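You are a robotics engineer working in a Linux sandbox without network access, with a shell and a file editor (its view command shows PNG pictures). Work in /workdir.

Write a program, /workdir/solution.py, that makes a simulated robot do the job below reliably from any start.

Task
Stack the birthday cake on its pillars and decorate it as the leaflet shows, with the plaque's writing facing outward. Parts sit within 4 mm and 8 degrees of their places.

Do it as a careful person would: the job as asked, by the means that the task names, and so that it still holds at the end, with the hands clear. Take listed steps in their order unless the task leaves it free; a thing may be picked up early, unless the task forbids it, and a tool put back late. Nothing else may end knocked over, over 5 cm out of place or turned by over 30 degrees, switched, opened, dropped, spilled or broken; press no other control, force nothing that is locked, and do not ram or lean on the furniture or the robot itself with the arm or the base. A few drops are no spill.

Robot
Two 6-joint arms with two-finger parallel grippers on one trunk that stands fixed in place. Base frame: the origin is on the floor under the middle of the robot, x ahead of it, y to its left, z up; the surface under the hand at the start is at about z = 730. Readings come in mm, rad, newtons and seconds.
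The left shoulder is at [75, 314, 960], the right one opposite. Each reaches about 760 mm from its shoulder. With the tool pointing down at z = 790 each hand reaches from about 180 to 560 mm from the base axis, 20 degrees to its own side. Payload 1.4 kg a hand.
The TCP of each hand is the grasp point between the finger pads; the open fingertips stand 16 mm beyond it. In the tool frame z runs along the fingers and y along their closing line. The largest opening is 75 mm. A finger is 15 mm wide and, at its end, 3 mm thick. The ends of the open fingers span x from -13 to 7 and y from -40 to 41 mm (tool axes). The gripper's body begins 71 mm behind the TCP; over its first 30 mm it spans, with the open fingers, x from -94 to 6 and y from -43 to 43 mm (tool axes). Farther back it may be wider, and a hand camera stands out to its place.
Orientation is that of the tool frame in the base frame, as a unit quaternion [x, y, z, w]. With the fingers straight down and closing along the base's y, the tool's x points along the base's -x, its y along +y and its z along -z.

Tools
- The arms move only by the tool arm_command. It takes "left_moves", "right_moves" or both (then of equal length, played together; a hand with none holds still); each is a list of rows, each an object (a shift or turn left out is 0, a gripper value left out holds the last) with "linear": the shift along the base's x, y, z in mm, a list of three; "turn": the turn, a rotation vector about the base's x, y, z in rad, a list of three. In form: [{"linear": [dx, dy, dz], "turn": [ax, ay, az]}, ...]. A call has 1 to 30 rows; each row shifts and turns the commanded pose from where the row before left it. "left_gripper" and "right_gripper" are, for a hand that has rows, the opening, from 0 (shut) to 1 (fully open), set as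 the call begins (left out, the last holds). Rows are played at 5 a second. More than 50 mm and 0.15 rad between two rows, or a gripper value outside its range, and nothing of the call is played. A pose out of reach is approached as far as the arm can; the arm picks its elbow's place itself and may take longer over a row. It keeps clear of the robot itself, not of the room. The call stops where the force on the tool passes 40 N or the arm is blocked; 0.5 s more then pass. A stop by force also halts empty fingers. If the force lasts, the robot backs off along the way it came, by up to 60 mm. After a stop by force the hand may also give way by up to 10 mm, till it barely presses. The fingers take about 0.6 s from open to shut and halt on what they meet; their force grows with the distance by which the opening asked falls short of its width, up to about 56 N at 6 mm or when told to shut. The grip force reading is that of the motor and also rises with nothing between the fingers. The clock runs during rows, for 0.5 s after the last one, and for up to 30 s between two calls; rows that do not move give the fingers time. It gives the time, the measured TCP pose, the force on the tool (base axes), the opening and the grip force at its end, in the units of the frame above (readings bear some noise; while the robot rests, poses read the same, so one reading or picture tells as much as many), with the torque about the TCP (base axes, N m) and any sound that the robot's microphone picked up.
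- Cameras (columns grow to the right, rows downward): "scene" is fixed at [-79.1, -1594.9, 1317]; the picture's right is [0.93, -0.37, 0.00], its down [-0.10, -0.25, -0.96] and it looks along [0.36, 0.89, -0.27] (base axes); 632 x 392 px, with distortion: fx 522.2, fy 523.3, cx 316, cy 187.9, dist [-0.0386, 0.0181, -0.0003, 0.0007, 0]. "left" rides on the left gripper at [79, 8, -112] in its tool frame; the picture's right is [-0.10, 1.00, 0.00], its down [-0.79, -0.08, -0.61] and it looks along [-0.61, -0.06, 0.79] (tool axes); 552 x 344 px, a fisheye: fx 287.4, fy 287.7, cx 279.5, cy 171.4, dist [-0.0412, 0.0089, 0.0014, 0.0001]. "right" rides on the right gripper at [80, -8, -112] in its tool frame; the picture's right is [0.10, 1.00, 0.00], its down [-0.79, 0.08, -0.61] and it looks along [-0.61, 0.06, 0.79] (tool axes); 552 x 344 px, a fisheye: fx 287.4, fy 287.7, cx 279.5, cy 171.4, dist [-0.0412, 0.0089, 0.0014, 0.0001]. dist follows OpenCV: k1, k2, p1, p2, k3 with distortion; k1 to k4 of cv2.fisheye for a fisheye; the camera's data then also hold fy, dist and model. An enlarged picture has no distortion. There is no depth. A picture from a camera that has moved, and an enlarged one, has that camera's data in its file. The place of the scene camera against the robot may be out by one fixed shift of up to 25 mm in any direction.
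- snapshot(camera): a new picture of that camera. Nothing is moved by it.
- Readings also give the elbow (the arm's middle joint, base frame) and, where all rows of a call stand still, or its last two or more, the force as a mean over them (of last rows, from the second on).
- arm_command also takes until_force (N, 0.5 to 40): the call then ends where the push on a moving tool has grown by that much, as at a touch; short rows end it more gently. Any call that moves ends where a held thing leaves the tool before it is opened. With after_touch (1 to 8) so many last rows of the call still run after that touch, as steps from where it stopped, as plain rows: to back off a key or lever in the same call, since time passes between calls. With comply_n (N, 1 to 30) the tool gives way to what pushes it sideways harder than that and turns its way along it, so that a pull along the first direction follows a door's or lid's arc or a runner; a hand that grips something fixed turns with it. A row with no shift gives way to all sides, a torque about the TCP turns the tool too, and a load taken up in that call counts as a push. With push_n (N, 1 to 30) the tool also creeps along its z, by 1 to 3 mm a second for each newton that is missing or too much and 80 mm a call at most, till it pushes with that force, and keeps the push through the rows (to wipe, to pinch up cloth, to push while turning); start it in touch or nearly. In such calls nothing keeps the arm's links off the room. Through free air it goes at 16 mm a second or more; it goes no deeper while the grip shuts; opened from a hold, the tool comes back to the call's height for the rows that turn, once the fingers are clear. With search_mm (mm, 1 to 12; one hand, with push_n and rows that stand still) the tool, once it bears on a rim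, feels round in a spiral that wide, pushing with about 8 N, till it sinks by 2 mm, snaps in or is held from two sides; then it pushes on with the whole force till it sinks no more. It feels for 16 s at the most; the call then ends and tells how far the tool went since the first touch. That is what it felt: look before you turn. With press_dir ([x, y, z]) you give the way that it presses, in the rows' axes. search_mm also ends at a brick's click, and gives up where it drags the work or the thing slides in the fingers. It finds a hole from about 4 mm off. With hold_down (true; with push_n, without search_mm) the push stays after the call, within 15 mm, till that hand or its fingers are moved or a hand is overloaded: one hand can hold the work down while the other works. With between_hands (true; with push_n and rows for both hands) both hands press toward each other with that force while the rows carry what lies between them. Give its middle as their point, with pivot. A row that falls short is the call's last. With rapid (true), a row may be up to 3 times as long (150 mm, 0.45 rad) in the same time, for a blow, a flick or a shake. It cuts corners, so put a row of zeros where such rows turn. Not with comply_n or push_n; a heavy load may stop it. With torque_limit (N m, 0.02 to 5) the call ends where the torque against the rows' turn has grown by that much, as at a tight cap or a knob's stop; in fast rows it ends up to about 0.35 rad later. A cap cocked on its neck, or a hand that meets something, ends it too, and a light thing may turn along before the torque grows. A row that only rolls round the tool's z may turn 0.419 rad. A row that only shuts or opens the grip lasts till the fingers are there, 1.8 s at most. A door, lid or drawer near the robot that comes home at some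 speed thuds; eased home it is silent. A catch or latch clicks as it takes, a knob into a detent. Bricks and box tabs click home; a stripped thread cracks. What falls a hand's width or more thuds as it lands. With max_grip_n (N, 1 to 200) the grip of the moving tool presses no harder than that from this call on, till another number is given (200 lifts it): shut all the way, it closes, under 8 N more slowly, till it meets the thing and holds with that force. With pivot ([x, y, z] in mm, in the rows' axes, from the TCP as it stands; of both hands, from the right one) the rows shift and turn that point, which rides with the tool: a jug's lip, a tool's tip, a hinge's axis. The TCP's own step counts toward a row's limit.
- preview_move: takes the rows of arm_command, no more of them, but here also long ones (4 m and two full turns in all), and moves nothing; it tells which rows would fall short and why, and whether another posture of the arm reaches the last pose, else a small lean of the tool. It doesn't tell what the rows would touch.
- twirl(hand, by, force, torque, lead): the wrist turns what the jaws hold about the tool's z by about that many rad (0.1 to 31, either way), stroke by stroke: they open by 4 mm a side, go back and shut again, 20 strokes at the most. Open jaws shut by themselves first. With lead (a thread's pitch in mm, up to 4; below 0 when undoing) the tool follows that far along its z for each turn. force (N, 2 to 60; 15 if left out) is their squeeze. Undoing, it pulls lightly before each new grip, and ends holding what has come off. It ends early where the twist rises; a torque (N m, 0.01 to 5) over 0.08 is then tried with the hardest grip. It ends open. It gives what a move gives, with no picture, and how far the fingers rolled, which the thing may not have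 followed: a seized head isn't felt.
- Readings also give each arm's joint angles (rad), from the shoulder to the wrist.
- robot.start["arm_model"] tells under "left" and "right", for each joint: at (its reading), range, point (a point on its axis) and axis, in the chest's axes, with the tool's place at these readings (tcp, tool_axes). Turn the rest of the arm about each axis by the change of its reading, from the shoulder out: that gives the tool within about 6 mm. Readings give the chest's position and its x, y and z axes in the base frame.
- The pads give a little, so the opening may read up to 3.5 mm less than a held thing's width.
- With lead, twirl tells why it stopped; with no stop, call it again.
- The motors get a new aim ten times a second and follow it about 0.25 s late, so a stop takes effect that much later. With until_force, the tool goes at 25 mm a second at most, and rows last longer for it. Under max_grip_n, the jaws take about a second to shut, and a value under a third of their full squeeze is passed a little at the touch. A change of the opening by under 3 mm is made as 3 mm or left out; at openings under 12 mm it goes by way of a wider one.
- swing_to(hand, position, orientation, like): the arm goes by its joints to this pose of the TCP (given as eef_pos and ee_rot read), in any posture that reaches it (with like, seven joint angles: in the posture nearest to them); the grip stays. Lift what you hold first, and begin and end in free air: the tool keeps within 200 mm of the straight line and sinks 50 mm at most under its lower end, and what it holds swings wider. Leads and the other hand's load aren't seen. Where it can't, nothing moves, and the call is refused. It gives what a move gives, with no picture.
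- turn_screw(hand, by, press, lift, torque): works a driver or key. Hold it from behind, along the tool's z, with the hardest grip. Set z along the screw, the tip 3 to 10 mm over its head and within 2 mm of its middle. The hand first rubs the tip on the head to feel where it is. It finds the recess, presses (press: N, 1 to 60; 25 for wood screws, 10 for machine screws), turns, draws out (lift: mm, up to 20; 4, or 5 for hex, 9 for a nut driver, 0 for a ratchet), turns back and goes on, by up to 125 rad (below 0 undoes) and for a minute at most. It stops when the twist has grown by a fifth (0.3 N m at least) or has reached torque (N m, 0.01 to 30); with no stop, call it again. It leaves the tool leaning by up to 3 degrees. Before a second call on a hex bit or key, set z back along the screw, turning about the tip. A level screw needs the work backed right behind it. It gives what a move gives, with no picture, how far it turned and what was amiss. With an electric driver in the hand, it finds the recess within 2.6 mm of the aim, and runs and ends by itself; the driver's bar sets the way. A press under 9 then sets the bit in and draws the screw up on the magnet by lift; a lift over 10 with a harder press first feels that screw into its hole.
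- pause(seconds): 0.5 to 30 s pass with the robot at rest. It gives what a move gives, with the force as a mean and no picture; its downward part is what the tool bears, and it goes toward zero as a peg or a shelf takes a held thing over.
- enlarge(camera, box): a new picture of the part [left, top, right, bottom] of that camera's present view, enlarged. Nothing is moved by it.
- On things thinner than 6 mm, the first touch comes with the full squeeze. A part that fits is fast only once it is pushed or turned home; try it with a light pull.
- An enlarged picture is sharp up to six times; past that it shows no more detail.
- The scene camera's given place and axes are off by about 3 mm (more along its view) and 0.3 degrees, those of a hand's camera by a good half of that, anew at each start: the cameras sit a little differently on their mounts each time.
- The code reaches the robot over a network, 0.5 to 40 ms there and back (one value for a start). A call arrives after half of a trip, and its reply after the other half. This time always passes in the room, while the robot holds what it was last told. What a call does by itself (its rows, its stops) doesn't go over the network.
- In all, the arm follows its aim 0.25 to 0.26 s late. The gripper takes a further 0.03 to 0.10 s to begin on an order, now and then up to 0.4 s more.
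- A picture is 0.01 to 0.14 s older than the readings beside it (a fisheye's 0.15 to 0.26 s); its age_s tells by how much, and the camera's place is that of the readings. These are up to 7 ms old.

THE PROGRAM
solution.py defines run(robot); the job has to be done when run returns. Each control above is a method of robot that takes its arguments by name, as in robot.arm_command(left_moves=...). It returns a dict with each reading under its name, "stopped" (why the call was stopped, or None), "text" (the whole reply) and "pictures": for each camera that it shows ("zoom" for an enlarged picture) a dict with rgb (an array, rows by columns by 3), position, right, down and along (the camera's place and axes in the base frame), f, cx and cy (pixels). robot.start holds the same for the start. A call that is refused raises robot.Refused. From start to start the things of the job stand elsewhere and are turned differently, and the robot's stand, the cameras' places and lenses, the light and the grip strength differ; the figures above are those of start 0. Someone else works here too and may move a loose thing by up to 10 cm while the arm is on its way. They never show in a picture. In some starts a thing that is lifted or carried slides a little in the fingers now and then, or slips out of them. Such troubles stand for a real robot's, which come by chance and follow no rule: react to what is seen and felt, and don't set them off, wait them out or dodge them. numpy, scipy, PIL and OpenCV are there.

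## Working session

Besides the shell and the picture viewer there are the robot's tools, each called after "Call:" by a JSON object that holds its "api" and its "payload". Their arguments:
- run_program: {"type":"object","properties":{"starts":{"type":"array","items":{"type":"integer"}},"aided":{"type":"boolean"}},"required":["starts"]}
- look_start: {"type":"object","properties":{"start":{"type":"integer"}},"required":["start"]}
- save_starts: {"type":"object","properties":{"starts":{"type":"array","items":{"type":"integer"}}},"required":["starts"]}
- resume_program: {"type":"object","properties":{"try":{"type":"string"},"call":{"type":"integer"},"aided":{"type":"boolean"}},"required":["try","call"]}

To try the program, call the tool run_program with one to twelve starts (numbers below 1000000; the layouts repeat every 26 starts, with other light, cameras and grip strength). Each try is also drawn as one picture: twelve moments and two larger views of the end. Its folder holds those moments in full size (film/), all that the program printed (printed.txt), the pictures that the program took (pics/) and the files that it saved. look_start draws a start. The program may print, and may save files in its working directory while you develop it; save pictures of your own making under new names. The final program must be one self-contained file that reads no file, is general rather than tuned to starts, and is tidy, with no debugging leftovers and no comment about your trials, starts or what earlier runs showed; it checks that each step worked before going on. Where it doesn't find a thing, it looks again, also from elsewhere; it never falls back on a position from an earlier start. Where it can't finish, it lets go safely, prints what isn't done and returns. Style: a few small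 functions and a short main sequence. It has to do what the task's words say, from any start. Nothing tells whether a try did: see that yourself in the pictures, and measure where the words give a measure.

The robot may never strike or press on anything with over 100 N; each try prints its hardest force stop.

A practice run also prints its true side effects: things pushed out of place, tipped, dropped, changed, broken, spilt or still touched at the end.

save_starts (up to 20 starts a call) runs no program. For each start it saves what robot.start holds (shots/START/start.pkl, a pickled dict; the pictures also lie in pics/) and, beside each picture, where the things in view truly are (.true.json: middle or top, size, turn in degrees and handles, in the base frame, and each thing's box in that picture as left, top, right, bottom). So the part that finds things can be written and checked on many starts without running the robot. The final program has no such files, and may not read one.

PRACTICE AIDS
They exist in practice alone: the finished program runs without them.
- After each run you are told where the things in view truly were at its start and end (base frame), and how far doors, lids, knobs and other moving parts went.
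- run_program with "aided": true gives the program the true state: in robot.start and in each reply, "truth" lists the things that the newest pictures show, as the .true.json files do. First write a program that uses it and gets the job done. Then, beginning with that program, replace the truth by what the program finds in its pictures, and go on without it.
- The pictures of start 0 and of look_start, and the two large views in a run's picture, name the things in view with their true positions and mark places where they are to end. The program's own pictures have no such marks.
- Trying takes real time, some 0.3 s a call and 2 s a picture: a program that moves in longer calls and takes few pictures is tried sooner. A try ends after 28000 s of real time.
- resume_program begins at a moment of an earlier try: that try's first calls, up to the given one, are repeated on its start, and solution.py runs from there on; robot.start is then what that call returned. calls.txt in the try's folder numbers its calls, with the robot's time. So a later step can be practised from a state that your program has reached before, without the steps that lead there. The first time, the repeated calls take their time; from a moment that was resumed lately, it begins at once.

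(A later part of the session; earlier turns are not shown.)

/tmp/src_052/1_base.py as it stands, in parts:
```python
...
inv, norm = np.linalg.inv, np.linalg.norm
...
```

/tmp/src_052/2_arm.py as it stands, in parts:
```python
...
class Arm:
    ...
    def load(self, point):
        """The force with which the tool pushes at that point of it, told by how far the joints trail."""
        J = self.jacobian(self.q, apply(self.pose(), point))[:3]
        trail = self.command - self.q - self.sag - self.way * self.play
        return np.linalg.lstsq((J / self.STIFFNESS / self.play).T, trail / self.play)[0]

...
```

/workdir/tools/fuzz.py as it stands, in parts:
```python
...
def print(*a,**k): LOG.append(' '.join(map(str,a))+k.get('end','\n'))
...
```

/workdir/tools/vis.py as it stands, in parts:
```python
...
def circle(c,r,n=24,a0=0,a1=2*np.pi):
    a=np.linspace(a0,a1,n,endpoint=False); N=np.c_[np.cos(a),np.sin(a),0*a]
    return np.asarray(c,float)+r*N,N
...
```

Call:
{"api": "run_program", "payload": {"starts": [139,141,143,145,147,150,152,153,154,233]}}

```text
start 139: the program ran to its end; ended at 1759 s after 863 calls; force stops 0; side effects: none; picture: runs/056_start139/film.png
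truly, at the start (base frame, mm): large cake tier middle [591.0, -44.0, 775.0], turned -88.0 degrees; small cake tier middle [535.0, -290.0, 807.0], turned -90.0 degrees; pink sugar rose middle [496.0, 382.0, 760.0], turned -108.0 degrees; yellow sugar rose middle [480.0, 333.0, 760.0], turned -108.0 degrees; pink sugar rose middle [464.0, 283.0, 760.0], turned -108.0 degrees; yellow sugar rose middle [447.0, 234.0, 760.0], turned -108.0 degrees; yellow sugar rose middle [431.0, 185.0, 760.0], turned -108.0 degrees; pink sugar rose middle [545.0, 366.0, 760.0], turned -108.0 degrees; yellow sugar rose middle [528.0, 317.0, 760.0], turned -108.0 degrees; pink sugar rose middle [512.0, 267.0, 760.0], turned -108.0 degrees; gold crown middle [496.0, 218.0, 765.0], turned -108.0 degrees; blue candle middle [480.0, 169.0, 782.0], turned -108.0 degrees; blue candle middle [593.0, 350.0, 782.0], turned -108.0 degrees; blue candle middle [577.0, 301.0, 782.0], turned -108.0 degrees; blue candle middle [561.0, 251.0, 782.0], turned -108.0 degrees; blue candle middle [544.0, 202.0, 782.0], turned -108.0 degrees
truly, at the end (base frame, mm): large cake tier middle [310.0, -56.0, 775.0], turned -95.0 degrees; small cake tier middle [309.0, -55.0, 904.0], turned -95.0 degrees; yellow sugar rose middle [287.0, -147.0, 818.0], turned 139.0 degrees; pink sugar rose middle [350.0, -141.0, 818.0], turned -162.0 degrees; yellow sugar rose middle [400.0, -31.0, 818.0], turned -100.0 degrees; yellow sugar rose middle [395.0, -95.0, 818.0], turned -111.0 degrees; pink sugar rose middle [243.0, 10.0, 818.0], turned -129.0 degrees; yellow sugar rose middle [301.0, 37.0, 818.0], turned 158.0 degrees; pink sugar rose middle [234.0, -110.0, 818.0], turned 144.0 degrees; gold crown middle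 [309.0, -55.0, 944.0], turned -136.0 degrees; blue candle middle [327.0, -93.0, 961.0], turned -116.0 degrees; blue candle middle [291.0, -17.0, 961.0], turned -166.0 degrees; blue candle middle [267.0, -51.0, 961.0], turned 175.0 degrees; blue candle middle [333.0, -21.0, 961.0], turned -154.0 degrees; blue candle middle [285.0, -89.0, 961.0], turned -174.0 degrees; blue candle middle [351.0, -59.0, 961.0], turned -141.0 degrees

start 141: the program ran to its end; ended at 1749 s after 848 calls; force stops 0; side effects: none; picture: runs/056_start141/film.png
truly, at the start (base frame, mm): large cake tier middle [569.0, -39.0, 775.0], turned -91.0 degrees; small cake tier middle [525.0, -292.0, 807.0], turned -88.0 degrees; pink sugar rose middle [477.0, 375.0, 760.0], turned -83.0 degrees; yellow sugar rose middle [483.0, 324.0, 760.0], turned -83.0 degrees; pink sugar rose middle [490.0, 272.0, 760.0], turned -83.0 degrees; yellow sugar rose middle [497.0, 221.0, 760.0], turned -83.0 degrees; yellow sugar rose middle [503.0, 169.0, 760.0], turned -83.0 degrees; pink sugar rose middle [527.0, 382.0, 760.0], turned -83.0 degrees; yellow sugar rose middle [534.0, 330.0, 760.0], turned -83.0 degrees; pink sugar rose middle [541.0, 279.0, 760.0], turned -83.0 degrees; gold crown middle [547.0, 227.0, 765.0], turned -83.0 degrees; blue candle middle [554.0, 176.0, 782.0], turned -83.0 degrees; blue candle middle [578.0, 389.0, 782.0], turned -83.0 degrees; blue candle middle [584.0, 337.0, 782.0], turned -83.0 degrees; blue candle middle [591.0, 285.0, 782.0], turned -83.0 degrees; blue candle middle [598.0, 234.0, 782.0], turned -83.0 degrees
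truly, at the end (base frame, mm): large cake tier middle [306.0, -58.0, 775.0], turned -94.0 degrees; small cake tier middle [305.0, -58.0, 904.0], turned -93.0 degrees; pink sugar rose middle [348.0, -143.0, 818.0], turned -151.0 degrees; yellow sugar rose middle [392.0, -97.0, 818.0], turned -104.0 degrees; pink sugar rose middle [358.0, 19.0, 818.0], turned -120.0 degrees; yellow sugar rose middle [396.0, -33.0, 818.0], turned -71.0 degrees; yellow sugar rose middle [284.0, -150.0, 818.0], turned -114.0 degrees; pink sugar rose middle [230.0, -115.0, 818.0], turned 140.0 degrees; yellow sugar rose middle [296.0, 34.0, 818.0], turned -177.0 degrees; pink sugar rose middle [239.0, 6.0, 818.0], turned -107.0 degrees; gold crown middle [306.0, -58.0, 944.0], turned -101.0 degrees; blue candle middle [325.0, -96.0, 961.0], turned -95.0 degrees; blue candle middle [347.0, -61.0, 961.0], turned -144.0 degrees; blue candle middle [283.0, -93.0, 961.0], turned -133.0 degrees; blue candle middle [329.0, -23.0, 961.0], turned -132.0 degrees; blue candle middle [264.0, -56.0, 961.0], turned -119.0 degrees

start 143: the program ran to its end; ended at 1693 s after 802 calls; force stops 0; side effects: none; picture: runs/056_start143/film.png
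truly, at the start (base frame, mm): large cake tier middle [642.0, 8.0, 775.0], turned -90.0 degrees; small cake tier middle [554.0, -243.0, 807.0], turned -87.0 degrees; pink sugar rose middle [473.0, 435.0, 760.0], turned -113.0 degrees; yellow sugar rose middle [453.0, 387.0, 760.0], turned -113.0 degrees; pink sugar rose middle [433.0, 339.0, 760.0], turned -113.0 degrees; yellow sugar rose middle [413.0, 291.0, 760.0], turned -113.0 degrees; yellow sugar rose middle [393.0, 243.0, 760.0], turned -113.0 degrees; pink sugar rose middle [520.0, 415.0, 760.0], turned -113.0 degrees; yellow sugar rose middle [500.0, 367.0, 760.0], turned -113.0 degrees; pink sugar rose middle [480.0, 319.0, 760.0], turned -113.0 degrees; gold crown middle [460.0, 271.0, 765.0], turned -113.0 degrees; blue candle middle [439.0, 224.0, 782.0], turned -113.0 degrees; blue candle middle [567.0, 395.0, 782.0], turned -113.0 degrees; blue candle middle [547.0, 347.0, 782.0], turned -113.0 degrees; blue candle middle [527.0, 300.0, 782.0], turned -113.0 degrees; blue candle middle [507.0, 252.0, 782.0], turned -113.0 degrees
truly, at the end (base frame, mm): large cake tier middle [312.0, -55.0, 775.0], turned -91.0 degrees; small cake tier middle [311.0, -55.0, 904.0], turned -91.0 degrees; pink sugar rose middle [239.0, -114.0, 818.0], turned 103.0 degrees; yellow sugar rose middle [294.0, -147.0, 818.0], turned 128.0 degrees; pink sugar rose middle [357.0, -138.0, 818.0], turned -174.0 degrees; yellow sugar rose middle [401.0, -26.0, 818.0], turned -108.0 degrees; yellow sugar rose middle [399.0, -90.0, 818.0], turned -121.0 degrees; yellow sugar rose middle [298.0, 37.0, 818.0], turned 147.0 degrees; pink sugar rose middle [361.0, 25.0, 818.0], turned -126.0 degrees; gold crown middle [311.0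, -55.0, 944.0], turned -103.0 degrees; blue candle middle [331.0, -92.0, 961.0], turned -133.0 degrees; blue candle middle [290.0, -18.0, 961.0], turned -172.0 degrees; blue candle middle [269.0, -54.0, 961.0], turned -172.0 degrees; blue candle middle [333.0, -19.0, 961.0], turned -163.0 degrees; blue candle middle [289.0, -91.0, 961.0], turned 177.0 degrees; blue candle middle [353.0, -56.0, 961.0], turned -151.0 degrees

start 145: the program ran to its end; ended at 1819 s after 867 calls; force stops 0; side effects: none; picture: runs/056_start145/film.png
truly, at the start (base frame, mm): large cake tier middle [604.0, -35.0, 775.0], turned -85.0 degrees; small cake tier middle [527.0, -297.0, 807.0], turned -91.0 degrees; pink sugar rose middle [480.0, 390.0, 760.0], turned -75.0 degrees; yellow sugar rose middle [493.0, 340.0, 760.0], turned -75.0 degrees; pink sugar rose middle [507.0, 289.0, 760.0], turned -75.0 degrees; yellow sugar rose middle [520.0, 239.0, 760.0], turned -75.0 degrees; yellow sugar rose middle [533.0, 189.0, 760.0], turned -75.0 degrees; pink sugar rose middle [529.0, 403.0, 760.0], turned -75.0 degrees; yellow sugar rose middle [543.0, 353.0, 760.0], turned -75.0 degrees; pink sugar rose middle [556.0, 302.0, 760.0], turned -75.0 degrees; gold crown middle [569.0, 252.0, 765.0], turned -75.0 degrees; blue candle middle [583.0, 202.0, 782.0], turned -75.0 degrees; blue candle middle [579.0, 416.0, 782.0], turned -75.0 degrees; blue candle middle [592.0, 366.0, 782.0], turned -75.0 degrees; blue candle middle [605.0, 315.0, 782.0], turned -75.0 degrees; blue candle middle [619.0, 265.0, 782.0], turned -75.0 degrees
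truly, at the end (base frame, mm): large cake tier middle [308.0, -57.0, 775.0], turned -90.0 degrees; small cake tier middle [307.0, -56.0, 904.0], turned -89.0 degrees; pink sugar rose middle [356.0, -138.0, 818.0], turned -128.0 degrees; yellow sugar rose middle [397.0, -88.0, 818.0], turned -98.0 degrees; pink sugar rose middle [355.0, 24.0, 818.0], turned -114.0 degrees; yellow sugar rose middle [396.0, -25.0, 818.0], turned -52.0 degrees; yellow sugar rose middle [293.0, -149.0, 818.0], turned -109.0 degrees; pink sugar rose middle [237.0, -118.0, 818.0], turned 146.0 degrees; yellow sugar rose middle [291.0, 35.0, 818.0], turned -168.0 degrees; pink sugar rose middle [236.0, 3.0, 818.0], turned -112.0 degrees; gold crown middle [308.0, -56.0, 944.0], turned -96.0 degrees; blue candle middle [350.0, -56.0, 961.0], turned -106.0 degrees; blue candle middle [329.0, -92.0, 961.0], turned -112.0 degrees; blue candle middle [287.0, -93.0, 961.0], turned -157.0 degrees; blue candle middle [328.0, -20.0, 961.0], turned -126.0 degrees; blue candle middle [266.0, -56.0, 961.0], turned -131.0 degrees

start 147: the program ran to its end; ended at 1719 s after 839 calls; force stops 0; side effects: none; picture: runs/056_start147/film.png
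truly, at the start (base frame, mm): large cake tier middle [585.0, -43.0, 775.0], turned -88.0 degrees; small cake tier middle [528.0, -294.0, 807.0], turned -86.0 degrees; pink sugar rose middle [463.0, 350.0, 760.0], turned -88.0 degrees; yellow sugar rose middle [464.0, 298.0, 760.0], turned -88.0 degrees; pink sugar rose middle [466.0, 246.0, 760.0], turned -88.0 degrees; yellow sugar rose middle [467.0, 194.0, 760.0], turned -88.0 degrees; yellow sugar rose middle [469.0, 142.0, 760.0], turned -88.0 degrees; pink sugar rose middle [514.0, 351.0, 760.0], turned -88.0 degrees; yellow sugar rose middle [515.0, 299.0, 760.0], turned -88.0 degrees; pink sugar rose middle [517.0, 247.0, 760.0], turned -88.0 degrees; gold crown middle [518.0, 195.0, 765.0], turned -88.0 degrees; blue candle middle [520.0, 143.0, 782.0], turned -88.0 degrees; blue candle middle [565.0, 353.0, 782.0], turned -88.0 degrees; blue candle middle [566.0, 301.0, 782.0], turned -88.0 degrees; blue candle middle [568.0, 249.0, 782.0], turned -88.0 degrees; blue candle middle [569.0, 197.0, 782.0], turned -88.0 degrees
truly, at the end (base frame, mm): large cake tier middle [314.0, -62.0, 775.0], turned -92.0 degrees; small cake tier middle [313.0, -62.0, 904.0], turned -92.0 degrees; pink sugar rose middle [358.0, -145.0, 818.0], turned -152.0 degrees; yellow sugar rose middle [401.0, -97.0, 818.0], turned -106.0 degrees; pink sugar rose middle [363.0, 17.0, 818.0], turned -122.0 degrees; yellow sugar rose middle [403.0, -33.0, 818.0], turned -72.0 degrees; yellow sugar rose middle [295.0, -154.0, 818.0], turned -174.0 degrees; pink sugar rose middle [240.0, -120.0, 818.0], turned 139.0 degrees; yellow sugar rose middle [301.0, 31.0, 818.0], turned -180.0 degrees; pink sugar rose middle [244.0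, 1.0, 818.0], turned -108.0 degrees; gold crown middle [313.0, -62.0, 944.0], turned -100.0 degrees; blue candle middle [333.0, -99.0, 961.0], turned -96.0 degrees; blue candle middle [291.0, -98.0, 961.0], turned -140.0 degrees; blue candle middle [355.0, -63.0, 961.0], turned -139.0 degrees; blue candle middle [335.0, -26.0, 961.0], turned -132.0 degrees; blue candle middle [271.0, -60.0, 961.0], turned -135.0 degrees

start 150: the program ran to its end; ended at 1792 s after 877 calls; force stops 0; side effects: none; picture: runs/056_start150/film.png
truly, at the start (base frame, mm): large cake tier middle [636.0, -35.0, 775.0], turned -84.0 degrees; small cake tier middle [535.0, -292.0, 807.0], turned -88.0 degrees; pink sugar rose middle [474.0, 408.0, 760.0], turned -96.0 degrees; yellow sugar rose middle [468.0, 356.0, 760.0], turned -96.0 degrees; pink sugar rose middle [463.0, 305.0, 760.0], turned -96.0 degrees; yellow sugar rose middle [457.0, 253.0, 760.0], turned -96.0 degrees; yellow sugar rose middle [452.0, 201.0, 760.0], turned -96.0 degrees; pink sugar rose middle [524.0, 403.0, 760.0], turned -96.0 degrees; yellow sugar rose middle [519.0, 351.0, 760.0], turned -96.0 degrees; pink sugar rose middle [513.0, 299.0, 760.0], turned -96.0 degrees; gold crown middle [508.0, 248.0, 765.0], turned -96.0 degrees; blue candle middle [502.0, 196.0, 782.0], turned -96.0 degrees; blue candle middle [575.0, 397.0, 782.0], turned -96.0 degrees; blue candle middle [569.0, 346.0, 782.0], turned -96.0 degrees; blue candle middle [564.0, 294.0, 782.0], turned -96.0 degrees; blue candle middle [558.0, 242.0, 782.0], turned -96.0 degrees
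truly, at the end (base frame, mm): large cake tier middle [306.0, -56.0, 775.0], turned -89.0 degrees; small cake tier middle [306.0, -55.0, 904.0], turned -89.0 degrees; yellow sugar rose middle [292.0, -148.0, 818.0], turned -154.0 degrees; pink sugar rose middle [355.0, -136.0, 818.0], turned -155.0 degrees; yellow sugar rose middle [395.0, -86.0, 818.0], turned -154.0 degrees; yellow sugar rose middle [393.0, -22.0, 818.0], turned -66.0 degrees; pink sugar rose middle [233.0, 3.0, 818.0], turned -111.0 degrees; yellow sugar rose middle [288.0, 37.0, 818.0], turned 161.0 degrees; pink sugar rose middle [236.0, -118.0, 818.0], turned 151.0 degrees; gold crown middle [306.0, -56.0, 944.0], turned -99.0 degrees; blue candle middle [328.0, -91.0, 961.0], turned -109.0 degrees; blue candle middle [284.0, -19.0, 961.0], turned -165.0 degrees; blue candle middle [264.0, -56.0, 961.0], turned -165.0 degrees; blue candle middle [286.0, -92.0, 961.0], turned -170.0 degrees; blue candle middle [348.0, -55.0, 961.0], turned -126.0 degrees; blue candle middle [326.0, -19.0, 961.0], turned -132.0 degrees

start 152: the program ran to its end; ended at 1960 s after 956 calls; force stops 0; side effects: none; picture: runs/056_start152/film.png
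truly, at the start (base frame, mm): large cake tier middle [646.0, 15.0, 775.0], turned -85.0 degrees; small cake tier middle [511.0, -252.0, 807.0], turned -90.0 degrees; pink sugar rose middle [435.0, 418.0, 760.0], turned -88.0 degrees; yellow sugar rose middle [437.0, 366.0, 760.0], turned -88.0 degrees; pink sugar rose middle [439.0, 314.0, 760.0], turned -88.0 degrees; yellow sugar rose middle [441.0, 262.0, 760.0], turned -88.0 degrees; yellow sugar rose middle [443.0, 210.0, 760.0], turned -88.0 degrees; pink sugar rose middle [486.0, 420.0, 760.0], turned -88.0 degrees; yellow sugar rose middle [488.0, 368.0, 760.0], turned -88.0 degrees; pink sugar rose middle [490.0, 316.0, 760.0], turned -88.0 degrees; gold crown middle [492.0, 264.0, 765.0], turned -88.0 degrees; blue candle middle [494.0, 212.0, 782.0], turned -88.0 degrees; blue candle middle [537.0, 421.0, 782.0], turned -88.0 degrees; blue candle middle [539.0, 370.0, 782.0], turned -88.0 degrees; blue candle middle [541.0, 318.0, 782.0], turned -88.0 degrees; blue candle middle [543.0, 266.0, 782.0], turned -88.0 degrees
truly, at the end (base frame, mm): large cake tier middle [296.0, -58.0, 775.0], turned -99.0 degrees; small cake tier middle [295.0, -58.0, 904.0], turned -99.0 degrees; pink sugar rose middle [355.0, 14.0, 818.0], turned -158.0 degrees; yellow sugar rose middle [388.0, -41.0, 818.0], turned -93.0 degrees; pink sugar rose middle [329.0, -146.0, 818.0], turned -157.0 degrees; yellow sugar rose middle [378.0, -104.0, 818.0], turned -156.0 degrees; yellow sugar rose middle [265.0, -147.0, 818.0], turned -133.0 degrees; pink sugar rose middle [235.0, 12.0, 818.0], turned -130.0 degrees; yellow sugar rose middle [295.0, 35.0, 818.0], turned 158.0 degrees; pink sugar rose middle [216.0, -107.0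, 818.0], turned 130.0 degrees; gold crown middle [296.0, -58.0, 944.0], turned -138.0 degrees; blue candle middle [310.0, -97.0, 961.0], turned -116.0 degrees; blue candle middle [322.0, -25.0, 961.0], turned -149.0 degrees; blue candle middle [337.0, -65.0, 961.0], turned -144.0 degrees; blue candle middle [269.0, -90.0, 961.0], turned -129.0 degrees; blue candle middle [254.0, -51.0, 961.0], turned -114.0 degrees

start 153: the program ran to its end; ended at 1727 s after 821 calls; force stops 0; side effects: none; picture: runs/056_start153/film.png
truly, at the start (base frame, mm): large cake tier middle [571.0, 24.0, 775.0], turned -92.0 degrees; small cake tier middle [594.0, -242.0, 807.0], turned -93.0 degrees; pink sugar rose middle [425.0, 426.0, 760.0], turned -93.0 degrees; yellow sugar rose middle [422.0, 374.0, 760.0], turned -93.0 degrees; pink sugar rose middle [419.0, 323.0, 760.0], turned -93.0 degrees; yellow sugar rose middle [416.0, 271.0, 760.0], turned -93.0 degrees; yellow sugar rose middle [413.0, 219.0, 760.0], turned -93.0 degrees; pink sugar rose middle [476.0, 424.0, 760.0], turned -93.0 degrees; yellow sugar rose middle [473.0, 372.0, 760.0], turned -93.0 degrees; pink sugar rose middle [470.0, 320.0, 760.0], turned -93.0 degrees; gold crown middle [467.0, 268.0, 765.0], turned -93.0 degrees; blue candle middle [464.0, 216.0, 782.0], turned -93.0 degrees; blue candle middle [527.0, 421.0, 782.0], turned -93.0 degrees; blue candle middle [524.0, 369.0, 782.0], turned -93.0 degrees; blue candle middle [521.0, 317.0, 782.0], turned -93.0 degrees; blue candle middle [518.0, 265.0, 782.0], turned -93.0 degrees
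truly, at the end (base frame, mm): large cake tier middle [312.0, -64.0, 775.0], turned -101.0 degrees; small cake tier middle [311.0, -63.0, 904.0], turned -101.0 degrees; pink sugar rose middle [374.0, 7.0, 818.0], turned -168.0 degrees; yellow sugar rose middle [279.0, -152.0, 818.0], turned -168.0 degrees; pink sugar rose middle [344.0, -153.0, 818.0], turned -155.0 degrees; yellow sugar rose middle [393.0, -112.0, 818.0], turned -167.0 degrees; yellow sugar rose middle [404.0, -49.0, 818.0], turned -78.0 degrees; pink sugar rose middle [253.0, 8.0, 818.0], turned -179.0 degrees; yellow sugar rose middle [314.0, 30.0, 818.0], turned 151.0 degrees; pink sugar rose middle [231.0, -111.0, 818.0], turned 139.0 degrees; gold crown middle [312.0, -64.0, 944.0], turned -100.0 degrees; blue candle middle [325.0, -103.0, 961.0], turned -122.0 degrees; blue candle middle [297.0, -24.0, 961.0], turned -164.0 degrees; blue candle middle [270.0, -56.0, 961.0], turned -179.0 degrees; blue candle middle [284.0, -95.0, 961.0], turned -141.0 degrees; blue candle middle [353.0, -71.0, 961.0], turned -142.0 degrees

start 154: the program ran to its end; ended at 1807 s after 867 calls; force stops 0; side effects: none; picture: runs/056_start154/film.png
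truly, at the start (base frame, mm): large cake tier middle [671.0, -29.0, 775.0], turned -91.0 degrees; small cake tier middle [513.0, -284.0, 807.0], turned -95.0 degrees; pink sugar rose middle [407.0, 359.0, 760.0], turned -68.0 degrees; yellow sugar rose middle [426.0, 310.0, 760.0], turned -68.0 degrees; pink sugar rose middle [446.0, 262.0, 760.0], turned -68.0 degrees; yellow sugar rose middle [465.0, 214.0, 760.0], turned -68.0 degrees; yellow sugar rose middle [485.0, 165.0, 760.0], turned -68.0 degrees; pink sugar rose middle [454.0, 378.0, 760.0], turned -68.0 degrees; yellow sugar rose middle [474.0, 329.0, 760.0], turned -68.0 degrees; pink sugar rose middle [493.0, 281.0, 760.0], turned -68.0 degrees; gold crown middle [513.0, 233.0, 765.0], turned -68.0 degrees; blue candle middle [532.0, 184.0, 782.0], turned -68.0 degrees; blue candle middle [502.0, 396.0, 782.0], turned -68.0 degrees; blue candle middle [521.0, 348.0, 782.0], turned -68.0 degrees; blue candle middle [541.0, 300.0, 782.0], turned -68.0 degrees; blue candle middle [560.0, 252.0, 782.0], turned -68.0 degrees
truly, at the end (base frame, mm): large cake tier middle [300.0, -54.0, 775.0], turned -102.0 degrees; small cake tier middle [301.0, -53.0, 904.0], turned -103.0 degrees; pink sugar rose middle [329.0, -143.0, 818.0], turned -145.0 degrees; yellow sugar rose middle [380.0, -104.0, 818.0], turned -146.0 degrees; pink sugar rose middle [364.0, 15.0, 818.0], turned -117.0 degrees; yellow sugar rose middle [394.0, -42.0, 818.0], turned -66.0 degrees; yellow sugar rose middle [305.0, 40.0, 818.0], turned -155.0 degrees; pink sugar rose middle [218.0, -98.0, 818.0], turned 143.0 degrees; yellow sugar rose middle [265.0, -141.0, 818.0], turned 168.0 degrees; pink sugar rose middle [244.0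, 20.0, 818.0], turned -120.0 degrees; gold crown middle [301.0, -53.0, 944.0], turned -101.0 degrees; blue candle middle [329.0, -22.0, 961.0], turned -106.0 degrees; blue candle middle [313.0, -94.0, 961.0], turned -121.0 degrees; blue candle middle [341.0, -63.0, 961.0], turned -122.0 degrees; blue candle middle [272.0, -84.0, 961.0], turned -128.0 degrees; blue candle middle [260.0, -44.0, 961.0], turned -139.0 degrees

start 233: the program ran to its end; ended at 1776 s after 858 calls; force stops 0; side effects: none; picture: runs/056_start233/film.png
truly, at the start (base frame, mm): large cake tier middle [601.0, 6.0, 775.0], turned -87.0 degrees; small cake tier middle [603.0, -249.0, 807.0], turned -90.0 degrees; pink sugar rose middle [434.0, 435.0, 760.0], turned -82.0 degrees; yellow sugar rose middle [441.0, 384.0, 760.0], turned -82.0 degrees; pink sugar rose middle [449.0, 333.0, 760.0], turned -82.0 degrees; yellow sugar rose middle [456.0, 281.0, 760.0], turned -82.0 degrees; yellow sugar rose middle [464.0, 230.0, 760.0], turned -82.0 degrees; pink sugar rose middle [484.0, 443.0, 760.0], turned -82.0 degrees; yellow sugar rose middle [492.0, 391.0, 760.0], turned -82.0 degrees; pink sugar rose middle [499.0, 340.0, 760.0], turned -82.0 degrees; gold crown middle [507.0, 288.0, 765.0], turned -82.0 degrees; blue candle middle [514.0, 237.0, 782.0], turned -82.0 degrees; blue candle middle [535.0, 450.0, 782.0], turned -82.0 degrees; blue candle middle [542.0, 399.0, 782.0], turned -82.0 degrees; blue candle middle [550.0, 347.0, 782.0], turned -82.0 degrees; blue candle middle [557.0, 296.0, 782.0], turned -82.0 degrees
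truly, at the end (base frame, mm): large cake tier middle [311.0, -60.0, 775.0], turned -98.0 degrees; small cake tier middle [310.0, -59.0, 904.0], turned -98.0 degrees; pink sugar rose middle [369.0, 13.0, 818.0], turned -152.0 degrees; yellow sugar rose middle [393.0, -104.0, 818.0], turned -118.0 degrees; pink sugar rose middle [346.0, -147.0, 818.0], turned -148.0 degrees; yellow sugar rose middle [403.0, -41.0, 818.0], turned -82.0 degrees; yellow sugar rose middle [282.0, -149.0, 818.0], turned 174.0 degrees; pink sugar rose middle [249.0, 10.0, 818.0], turned -135.0 degrees; yellow sugar rose middle [308.0, 34.0, 818.0], turned 168.0 degrees; pink sugar rose middle [231.0, -109.0, 818.0], turned 127.0 degrees; gold crown middle [311.0, -60.0, 944.0], turned -106.0 degrees; blue candle middle [326.0, -99.0, 961.0], turned -96.0 degrees; blue candle middle [269.0, -53.0, 961.0], turned -147.0 degrees; blue candle middle [285.0, -93.0, 961.0], turned -139.0 degrees; blue candle middle [352.0, -65.0, 961.0], turned -136.0 degrees; blue candle middle [336.0, -26.0, 961.0], turned -129.0 degrees
```

```bash
cd /workdir; export OMP_NUM_THREADS=1; cmp solution.py /tmp/solution_056.py && echo same; wc -c runs/056*/printed.txt | tail -11; cat tools/endpics.py; python3 tools/endpics.py 056; sed -n '1,3p;300,304p' runs/056_start152/calls.txt | cut -c1-200; grep -c -i "stopped\|left the tool" runs/056*/calls.txt
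```

```text
same
0 runs/056_start139/printed.txt
0 runs/056_start141/printed.txt
0 runs/056_start143/printed.txt
0 runs/056_start145/printed.txt
0 runs/056_start147/printed.txt
0 runs/056_start150/printed.txt
0 runs/056_start152/printed.txt
0 runs/056_start153/printed.txt
0 runs/056_start154/printed.txt
0 runs/056_start233/printed.txt
0 total
# endpics.py RUN: for each try, the last whole picture of the right hand (stand search), the last candle's close-up and the plaque's face
import sys,glob,json,cv2,numpy as np
rows=[]
for d in sorted(glob.glob(f'runs/{sys.argv[1]}_*')):
    pics=sorted(glob.glob(d+'/pics/*.png'),key=lambda f:int(f.split('/')[-1].split('_')[0]))
    k=max(i for i,f in enumerate(pics) if f.endswith('_right.png'))
    def brown(f):
        im=cv2.resize(cv2.imread(f),(64,64)).astype(float); j=json.load(open(f[:-4]+'.json')); return j
    ims=[cv2.imread(pics[k]),cv2.imread(pics[k-1])]
    # the plaque's face: pictures taken from the robot's side, low over the large tier, looking along +x
    cand=[f for f in pics if f.endswith('zoom.png') and (lambda j:j['along'][0]>0.3 and abs(j['along'][1])<0.25 and j['position'][0]<300 and -130<j['position'][1]<60 and j['position'][2]<1000)(json.load(open(f[:-4]+'.json')))]
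    ims.append(cv2.imread(cand[-1]) if cand else np.zeros((9,9,3),np.uint8))
    ims=[cv2.resize(np.clip(im*min(2.2,225/max(1,np.percentile(im,99))),0,255).astype(np.uint8),(int(300*im.shape[1]/im.shape[0]),300),interpolation=cv2.INTER_AREA) for im in ims]
    row=np.hstack(ims); cv2.putText(row,d[-3:],(4,20),0,0.7,(0,255,255),2); rows.append(row)
w=max(r.shape[1] for r in rows); cv2.imwrite('/tmp/m.png',np.vstack([np.pad(r,((0,0),(0,w-r.shape[1]),(0,0))) for r in rows]))
1 0.8 s swing_to
2 1.6 s swing_to
3 7.1 s arm_command
300 612.6 s arm_command
301 615.4 s arm_command
302 617.3 s arm_command
303 625.4 s arm_command
304 628.2 s arm_command
runs/056_start139/calls.txt:0
runs/056_start141/calls.txt:0
runs/056_start143/calls.txt:0
runs/056_start145/calls.txt:0
runs/056_start147/calls.txt:0
runs/056_start150/calls.txt:0
runs/056_start152/calls.txt:0
runs/056_start153/calls.txt:0
runs/056_start154/calls.txt:0
runs/056_start233/calls.txt:0
```

View /tmp/m.png

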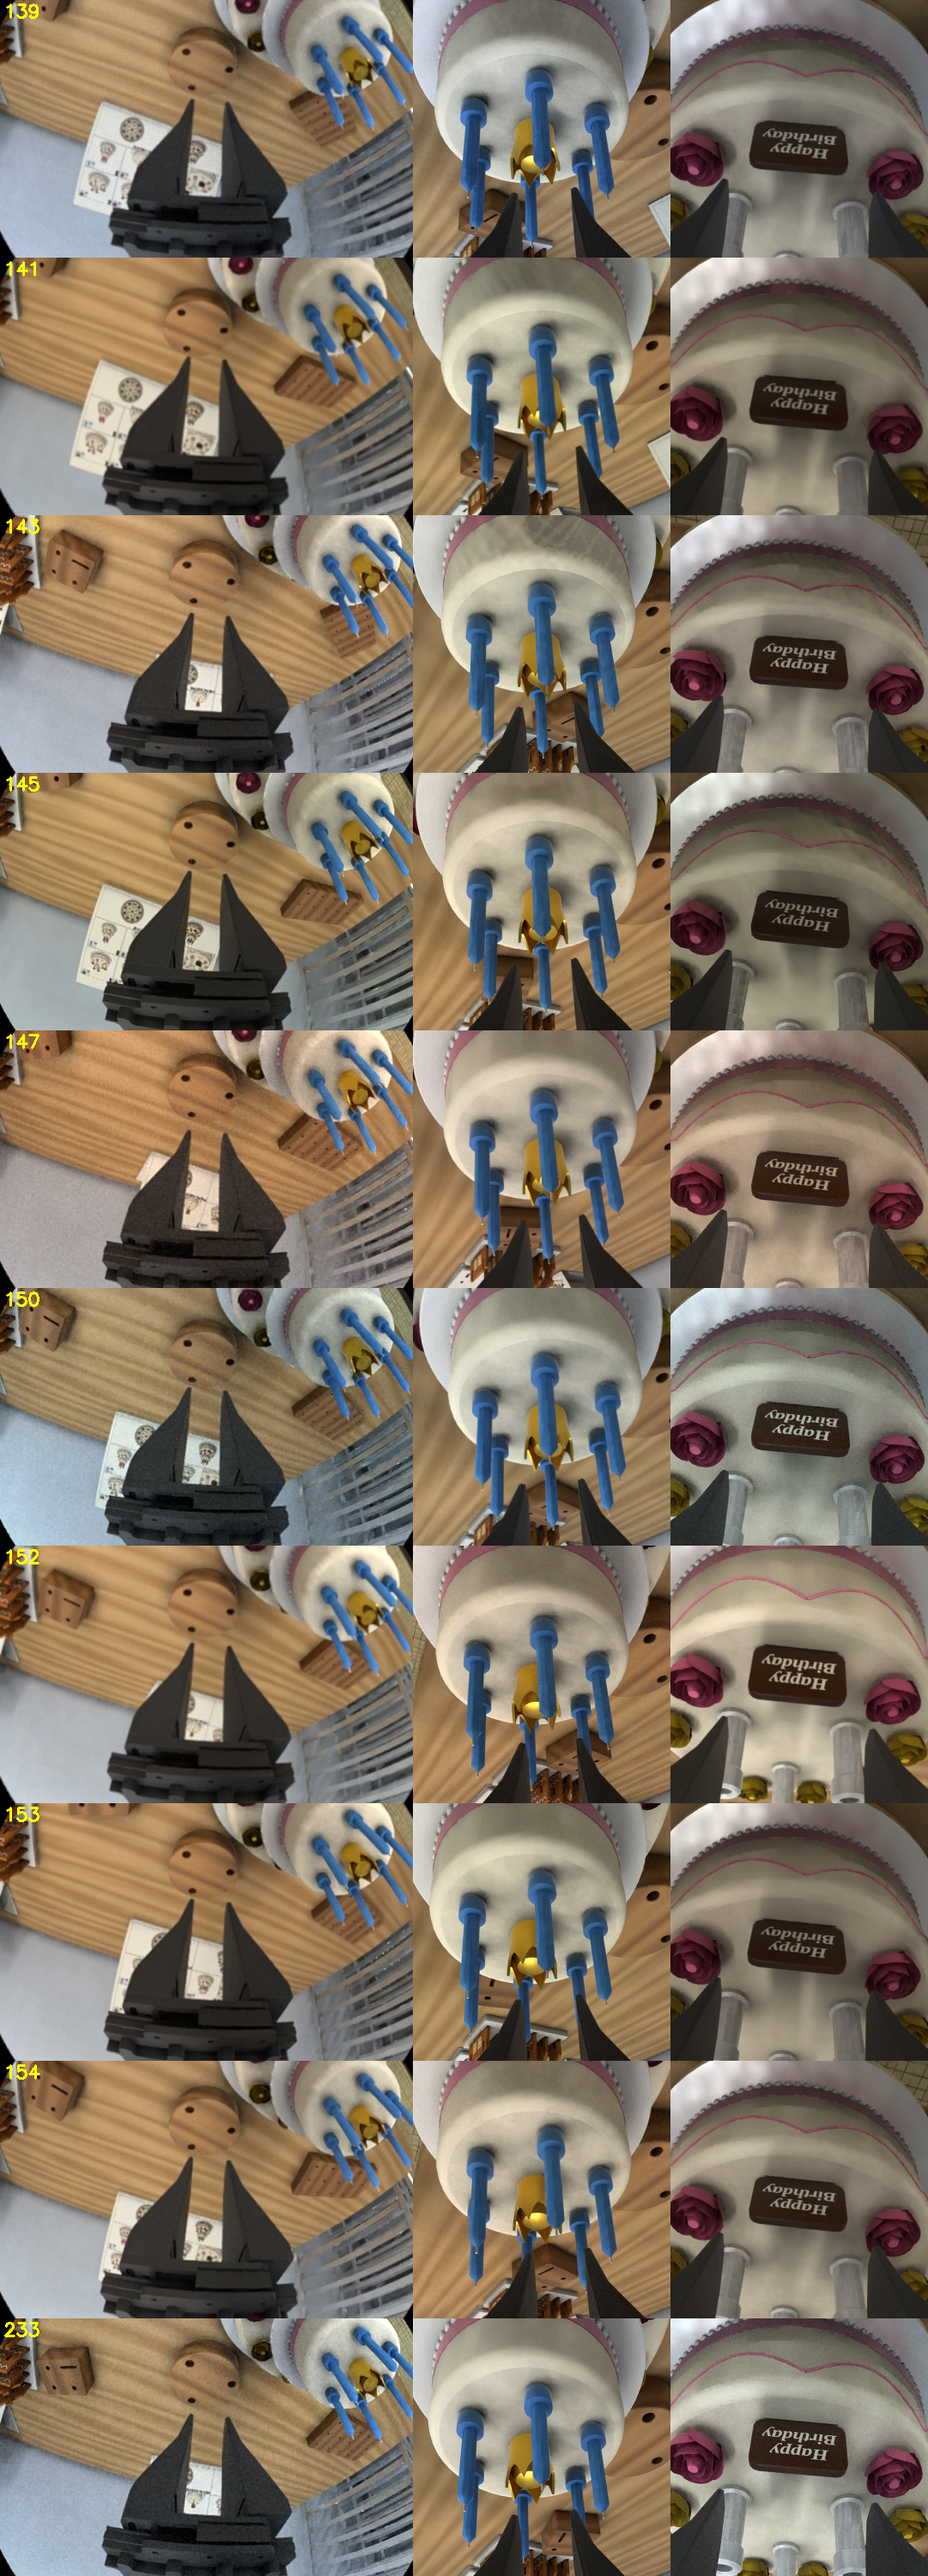

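```bash
cd /workdir; export OMP_NUM_THREADS=1; python3 - <<'E'
import glob,json,cv2,numpy as np
ims=[]
for d in sorted(glob.glob('runs/056_*')):
    pics=sorted(glob.glob(d+'/pics/*.png'),key=lambda f:int(f.split('/')[-1].split('_')[0]))
    J=[json.load(open(f[:-4]+'.json')) for f in pics]
    whole=[(i,f.split('_')[-1][0]) for i,f in enumerate(pics) if not f.endswith('zoom.png') and not f.split('/')[-1].startswith('000')]
    P=np.array([j['position'] for j in J]); runs=[];k=0
    for i in range(1,len(P)+1):
        if i==len(P) or np.linalg.norm(P[i,:2]-P[k,:2])>45:
            if i-k>=7: runs.append((k,i-k,P[k].round().astype(int).tolist()))
            k=i
    print(d[-3:],len(pics),'whole',' '.join(f'{i}{s}' for i,s in whole),'| long stays',runs)
E
python3 - <<'E'
import cv2,numpy as np
ims=[]
for s in (139,150):
    im=cv2.imread(f'runs/056_start{s}/film.png'); h=im.shape[0]; print(im.shape); im=im[int(h*0.56):]; ims.append(cv2.resize(im,(1300,int(1300*im.shape[0]/im.shape[1])),interpolation=cv2.INTER_AREA))
cv2.imwrite('/tmp/m.png',np.vstack(ims))
E
```

```text
139 224 whole 3l 4l 5r 6r 7r 218r | long stays [(11, 7, [459, -146, 994]), (24, 8, [406, -66, 993]), (38, 8, [401, -100, 997])]
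141 220 whole 3l 4l 5r 6r 7r 214r | long stays [(11, 7, [439, -138, 1003]), (24, 8, [389, -64, 1005]), (38, 7, [380, -103, 1004]), (163, 7, [251, 52, 1066])]
143 210 whole 3l 4l 5r 6r 7r 205r | long stays [(11, 8, [509, -101, 947]), (25, 8, [450, -29, 957]), (39, 8, [429, -55, 968])]
145 225 whole 3l 4l 5r 6r 7r 218r | long stays [(11, 7, [463, -131, 972]), (24, 7, [406, -62, 978]), (166, 9, [240, 40, 1065])]
147 217 whole 3l 4l 5r 6r 7r 210r | long stays [(11, 7, [453, -145, 987]), (24, 8, [405, -73, 1000]), (38, 7, [399, -111, 1002])]
150 227 whole 3l 4l 5r 6r 7r 221r | long stays [(11, 7, [498, -144, 952]), (24, 8, [440, -72, 965]), (38, 9, [428, -74, 957])]
152 260 whole 3l 4l 5r 6r 7r 8r 22r 146r 254r | long stays [(12, 7, [520, -111, 931]), (27, 8, [470, -42, 938]), (41, 8, [446, -60, 931]), (54, 7, [260, -101, 1000]), (200, 9, [240, 58, 1066])]
153 214 whole 3l 4l 5r 6r 7r 208r | long stays [(11, 8, [425, -70, 984]), (25, 7, [382, -11, 983]), (38, 7, [377, -66, 1001])]
154 226 whole 3l 4l 5r 6r 7r 128r 130r 220r | long stays [(11, 8, [520, -122, 946]), (25, 8, [471, -54, 956]), (39, 8, [448, -64, 968]), (49, 7, [262, -49, 909]), (167, 7, [224, 44, 1068])]
233 224 whole 3l 4l 5r 6r 7r 23r 218r | long stays [(11, 9, [460, -97, 971]), (28, 8, [407, -28, 981]), (42, 7, [418, -115, 958])]
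(1000, 1280, 3)
(1000, 1280, 3)
```

View /tmp/m.png

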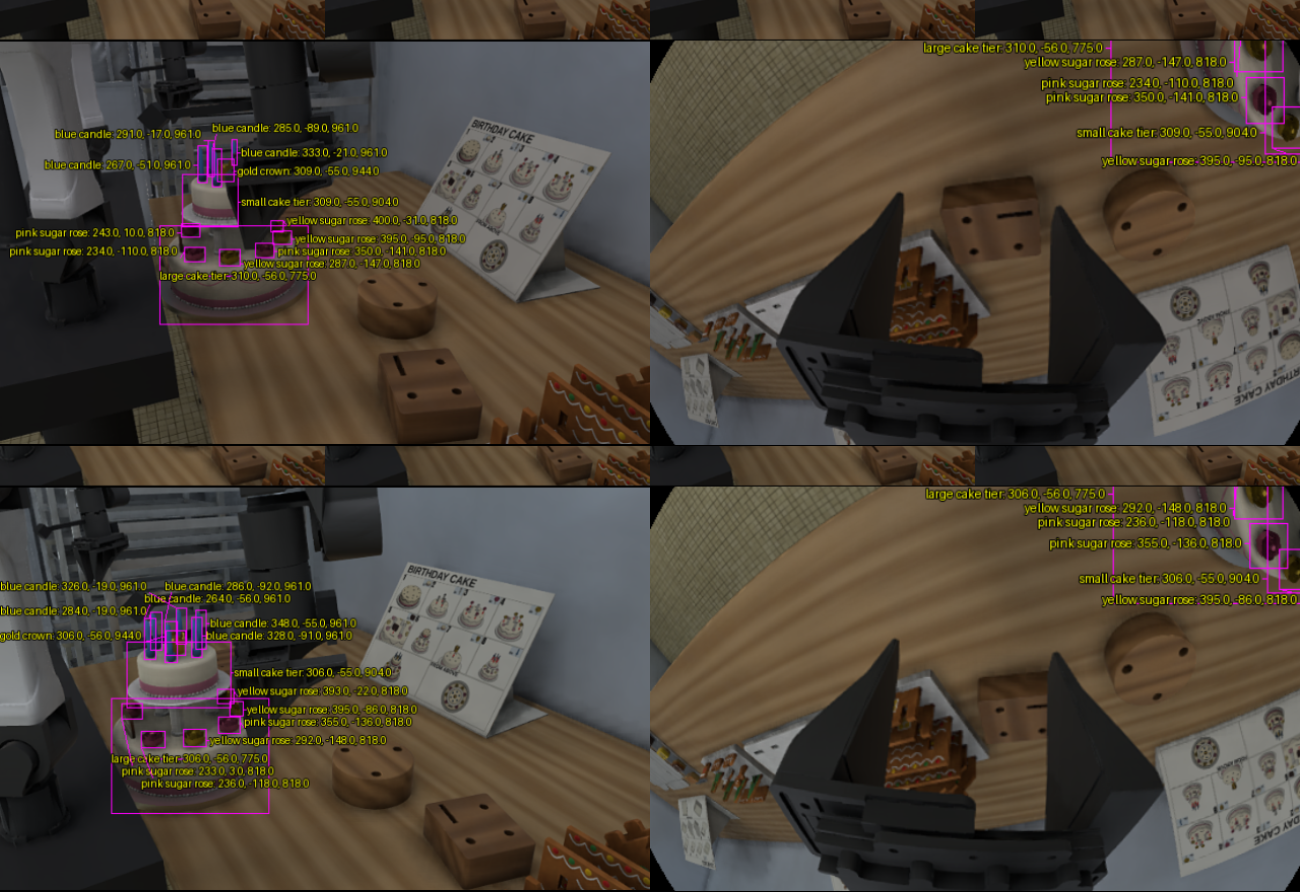

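```bash
cd /workdir; export OMP_NUM_THREADS=1; python3 - <<'E'
import glob,json,cv2,numpy as np
def P(s): return sorted(glob.glob(f'runs/056_start{s}/pics/*.png'),key=lambda f:int(f.split('/')[-1].split('_')[0]))
def tile(s,i,mark=None):
    im=cv2.imread(P(s)[i]); im=np.clip(im*min(2.2,225/max(1,np.percentile(im,99))),0,255).astype(np.uint8)
    if mark is not None: cv2.circle(im,tuple(int(v) for v in mark),45,(0,255,0),2)
    im=cv2.resize(im,(220,220),interpolation=cv2.INTER_AREA); cv2.putText(im,f'{s}/{i}',(4,16),0,0.55,(0,255,255),1); return im
row=[]
for s,X in ((139,[364,21,818]),(150,[351,26,818])):
    c=[]
    for i,f in enumerate(P(s)):
        j=json.load(open(f[:-4]+'.json'))
        if f.endswith('zoom.png') and i>125 and j['position'][1]>0 and j['position'][2]<1010:
            d=np.array(X)-j['position']; z=d@j['along']; uv=np.array([d@j['right'],d@j['down']])/z*j['f']+[j['cx'],j['cy']]
            if z>0 and (uv>30).all() and (uv<520).all(): c.append((i,uv))
    row+=[tile(s,*c[k]) for k in (0,len(c)//2,-1)]
rows=[row,[tile(152,i) for i in range(18,24)],[tile(152,i) for i in range(142,148)],[tile(154,i) for i in range(126,132)],[tile(233,i) for i in range(19,25)]]
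cv2.imwrite('/tmp/m.png',np.vstack([np.hstack(r) for r in rows]))
E
grep -n -i "start\b.*[0-9][0-9]\|# dev\|open(\|pickle" solution.py | head -5; head -12 solution.py
```

```text
349:            pulled = (self.way * (self.q - start) > 0.002) | (self.way * surprise > 0)
460:    for start in range(0, len(rows), 30):
461:        cause = play(list(plans), rows[start:start + 30], options)
1079:    arm.move(raised(start, pin + 25), step=12)
1518:    bear(bench, slots, raised(start, 25), 3)
import collections
import contextlib
import functools
import itertools

import cv2
import numpy as np
from scipy import ndimage
from scipy.spatial import ConvexHull
from scipy.spatial.transform import Rotation

UP = np.array([0.0, 0.0, 1.0])
```

View /tmp/m.png

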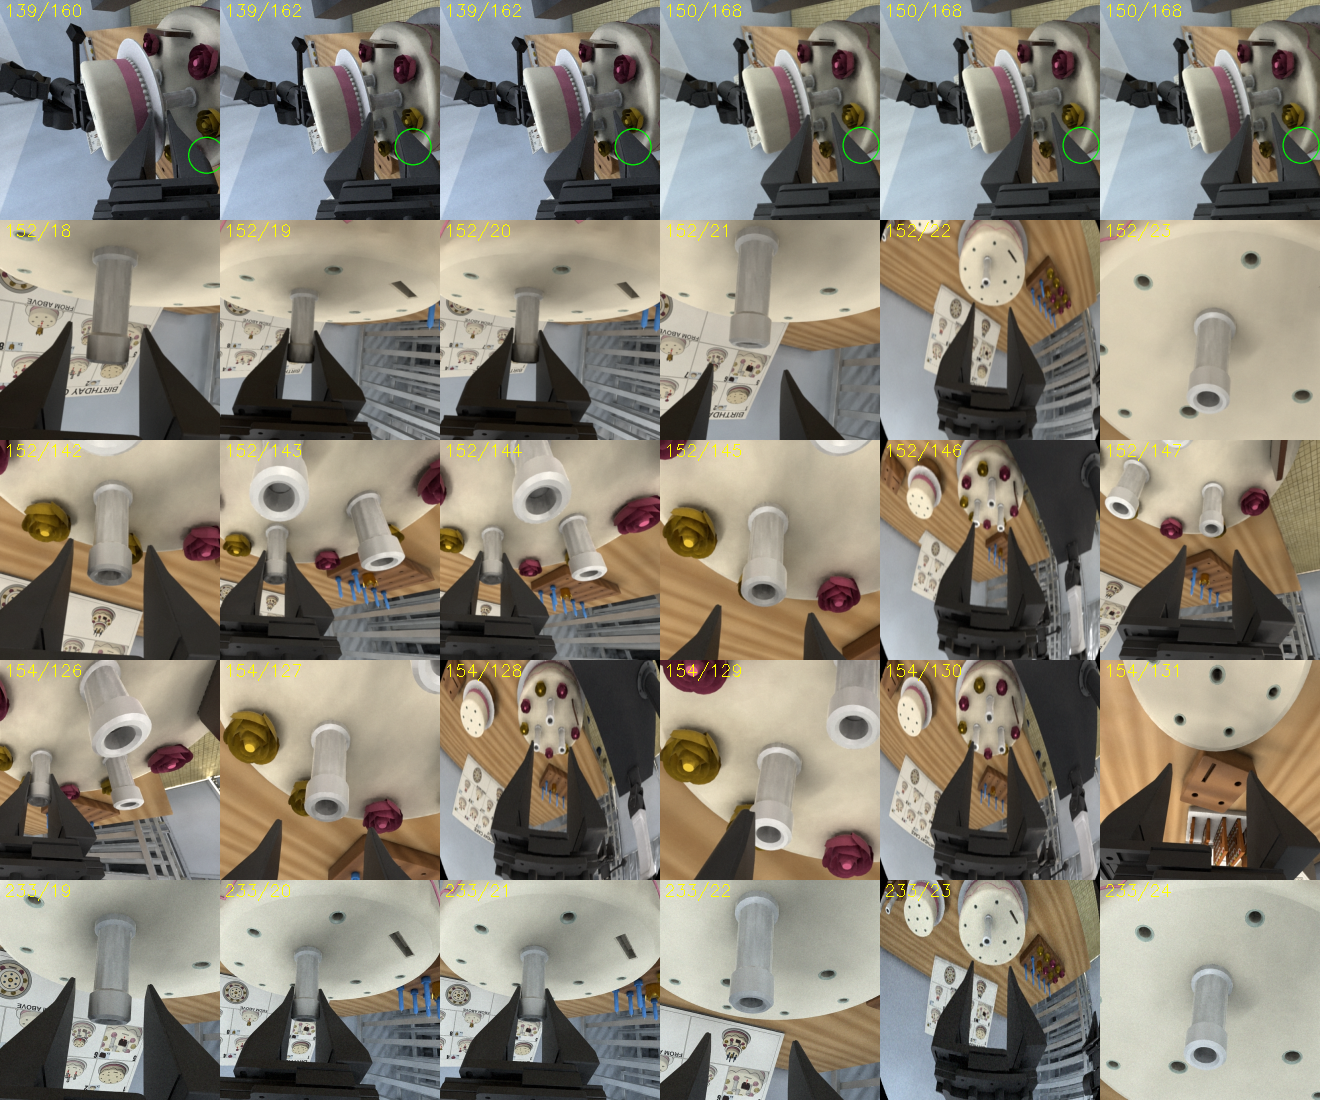

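```bash
cd /workdir; export OMP_NUM_THREADS=1; python3 - <<'E'
import glob,json,cv2,numpy as np
def P(s): return sorted(glob.glob(f'runs/056_start{s}/pics/*.png'),key=lambda f:int(f.split('/')[-1].split('_')[0]))
def tile(s,i):
    im=cv2.imread(P(s)[i]); im=np.clip(im*min(2.2,225/max(1,np.percentile(im,99))),0,255).astype(np.uint8)
    im=cv2.resize(im,(260,260),interpolation=cv2.INTER_AREA); cv2.putText(im,f'{s}/{i}',(4,16),0,0.55,(0,255,255),1); return im
cv2.imwrite('/tmp/m.png',np.vstack([np.hstack([tile(s,i) for i in I]) for s,I in ((139,(64,66,120,124,128)),(150,(66,68,123,127,131)))]))
E
```

```text
(no output)
```

View /tmp/m.png

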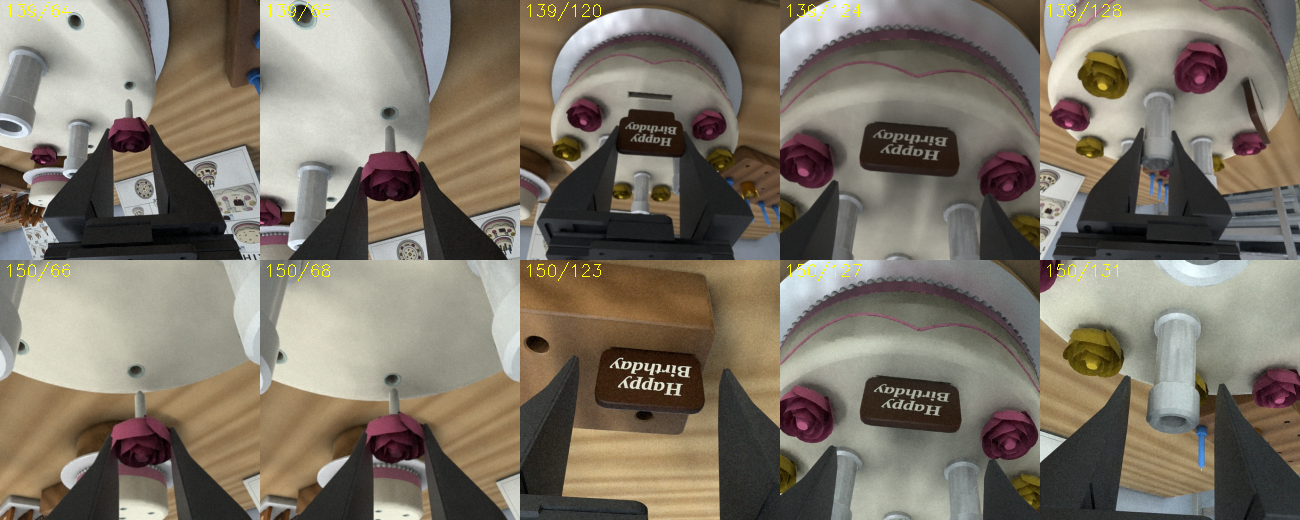

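```bash
cd /workdir; export OMP_NUM_THREADS=1; python3 - <<'E'
import glob,json,cv2,numpy as np
def P(s): return sorted(glob.glob(f'runs/056_start{s}/pics/*.png'),key=lambda f:int(f.split('/')[-1].split('_')[0]))
def tile(s,i):
    im=cv2.imread(P(s)[i]); im=np.clip(im*min(2.2,225/max(1,np.percentile(im,99))),0,255).astype(np.uint8)
    im=cv2.resize(im,(260,260),interpolation=cv2.INTER_AREA); cv2.putText(im,f'{s}/{i}',(4,16),0,0.55,(0,255,255),1); return im
cv2.imwrite('/tmp/m.png',np.hstack([tile(139,i) for i in (67,68,131,132,133)]))
E
cmp solution.py /tmp/solution_056.py && echo final-in-place
```

```text
final-in-place
```

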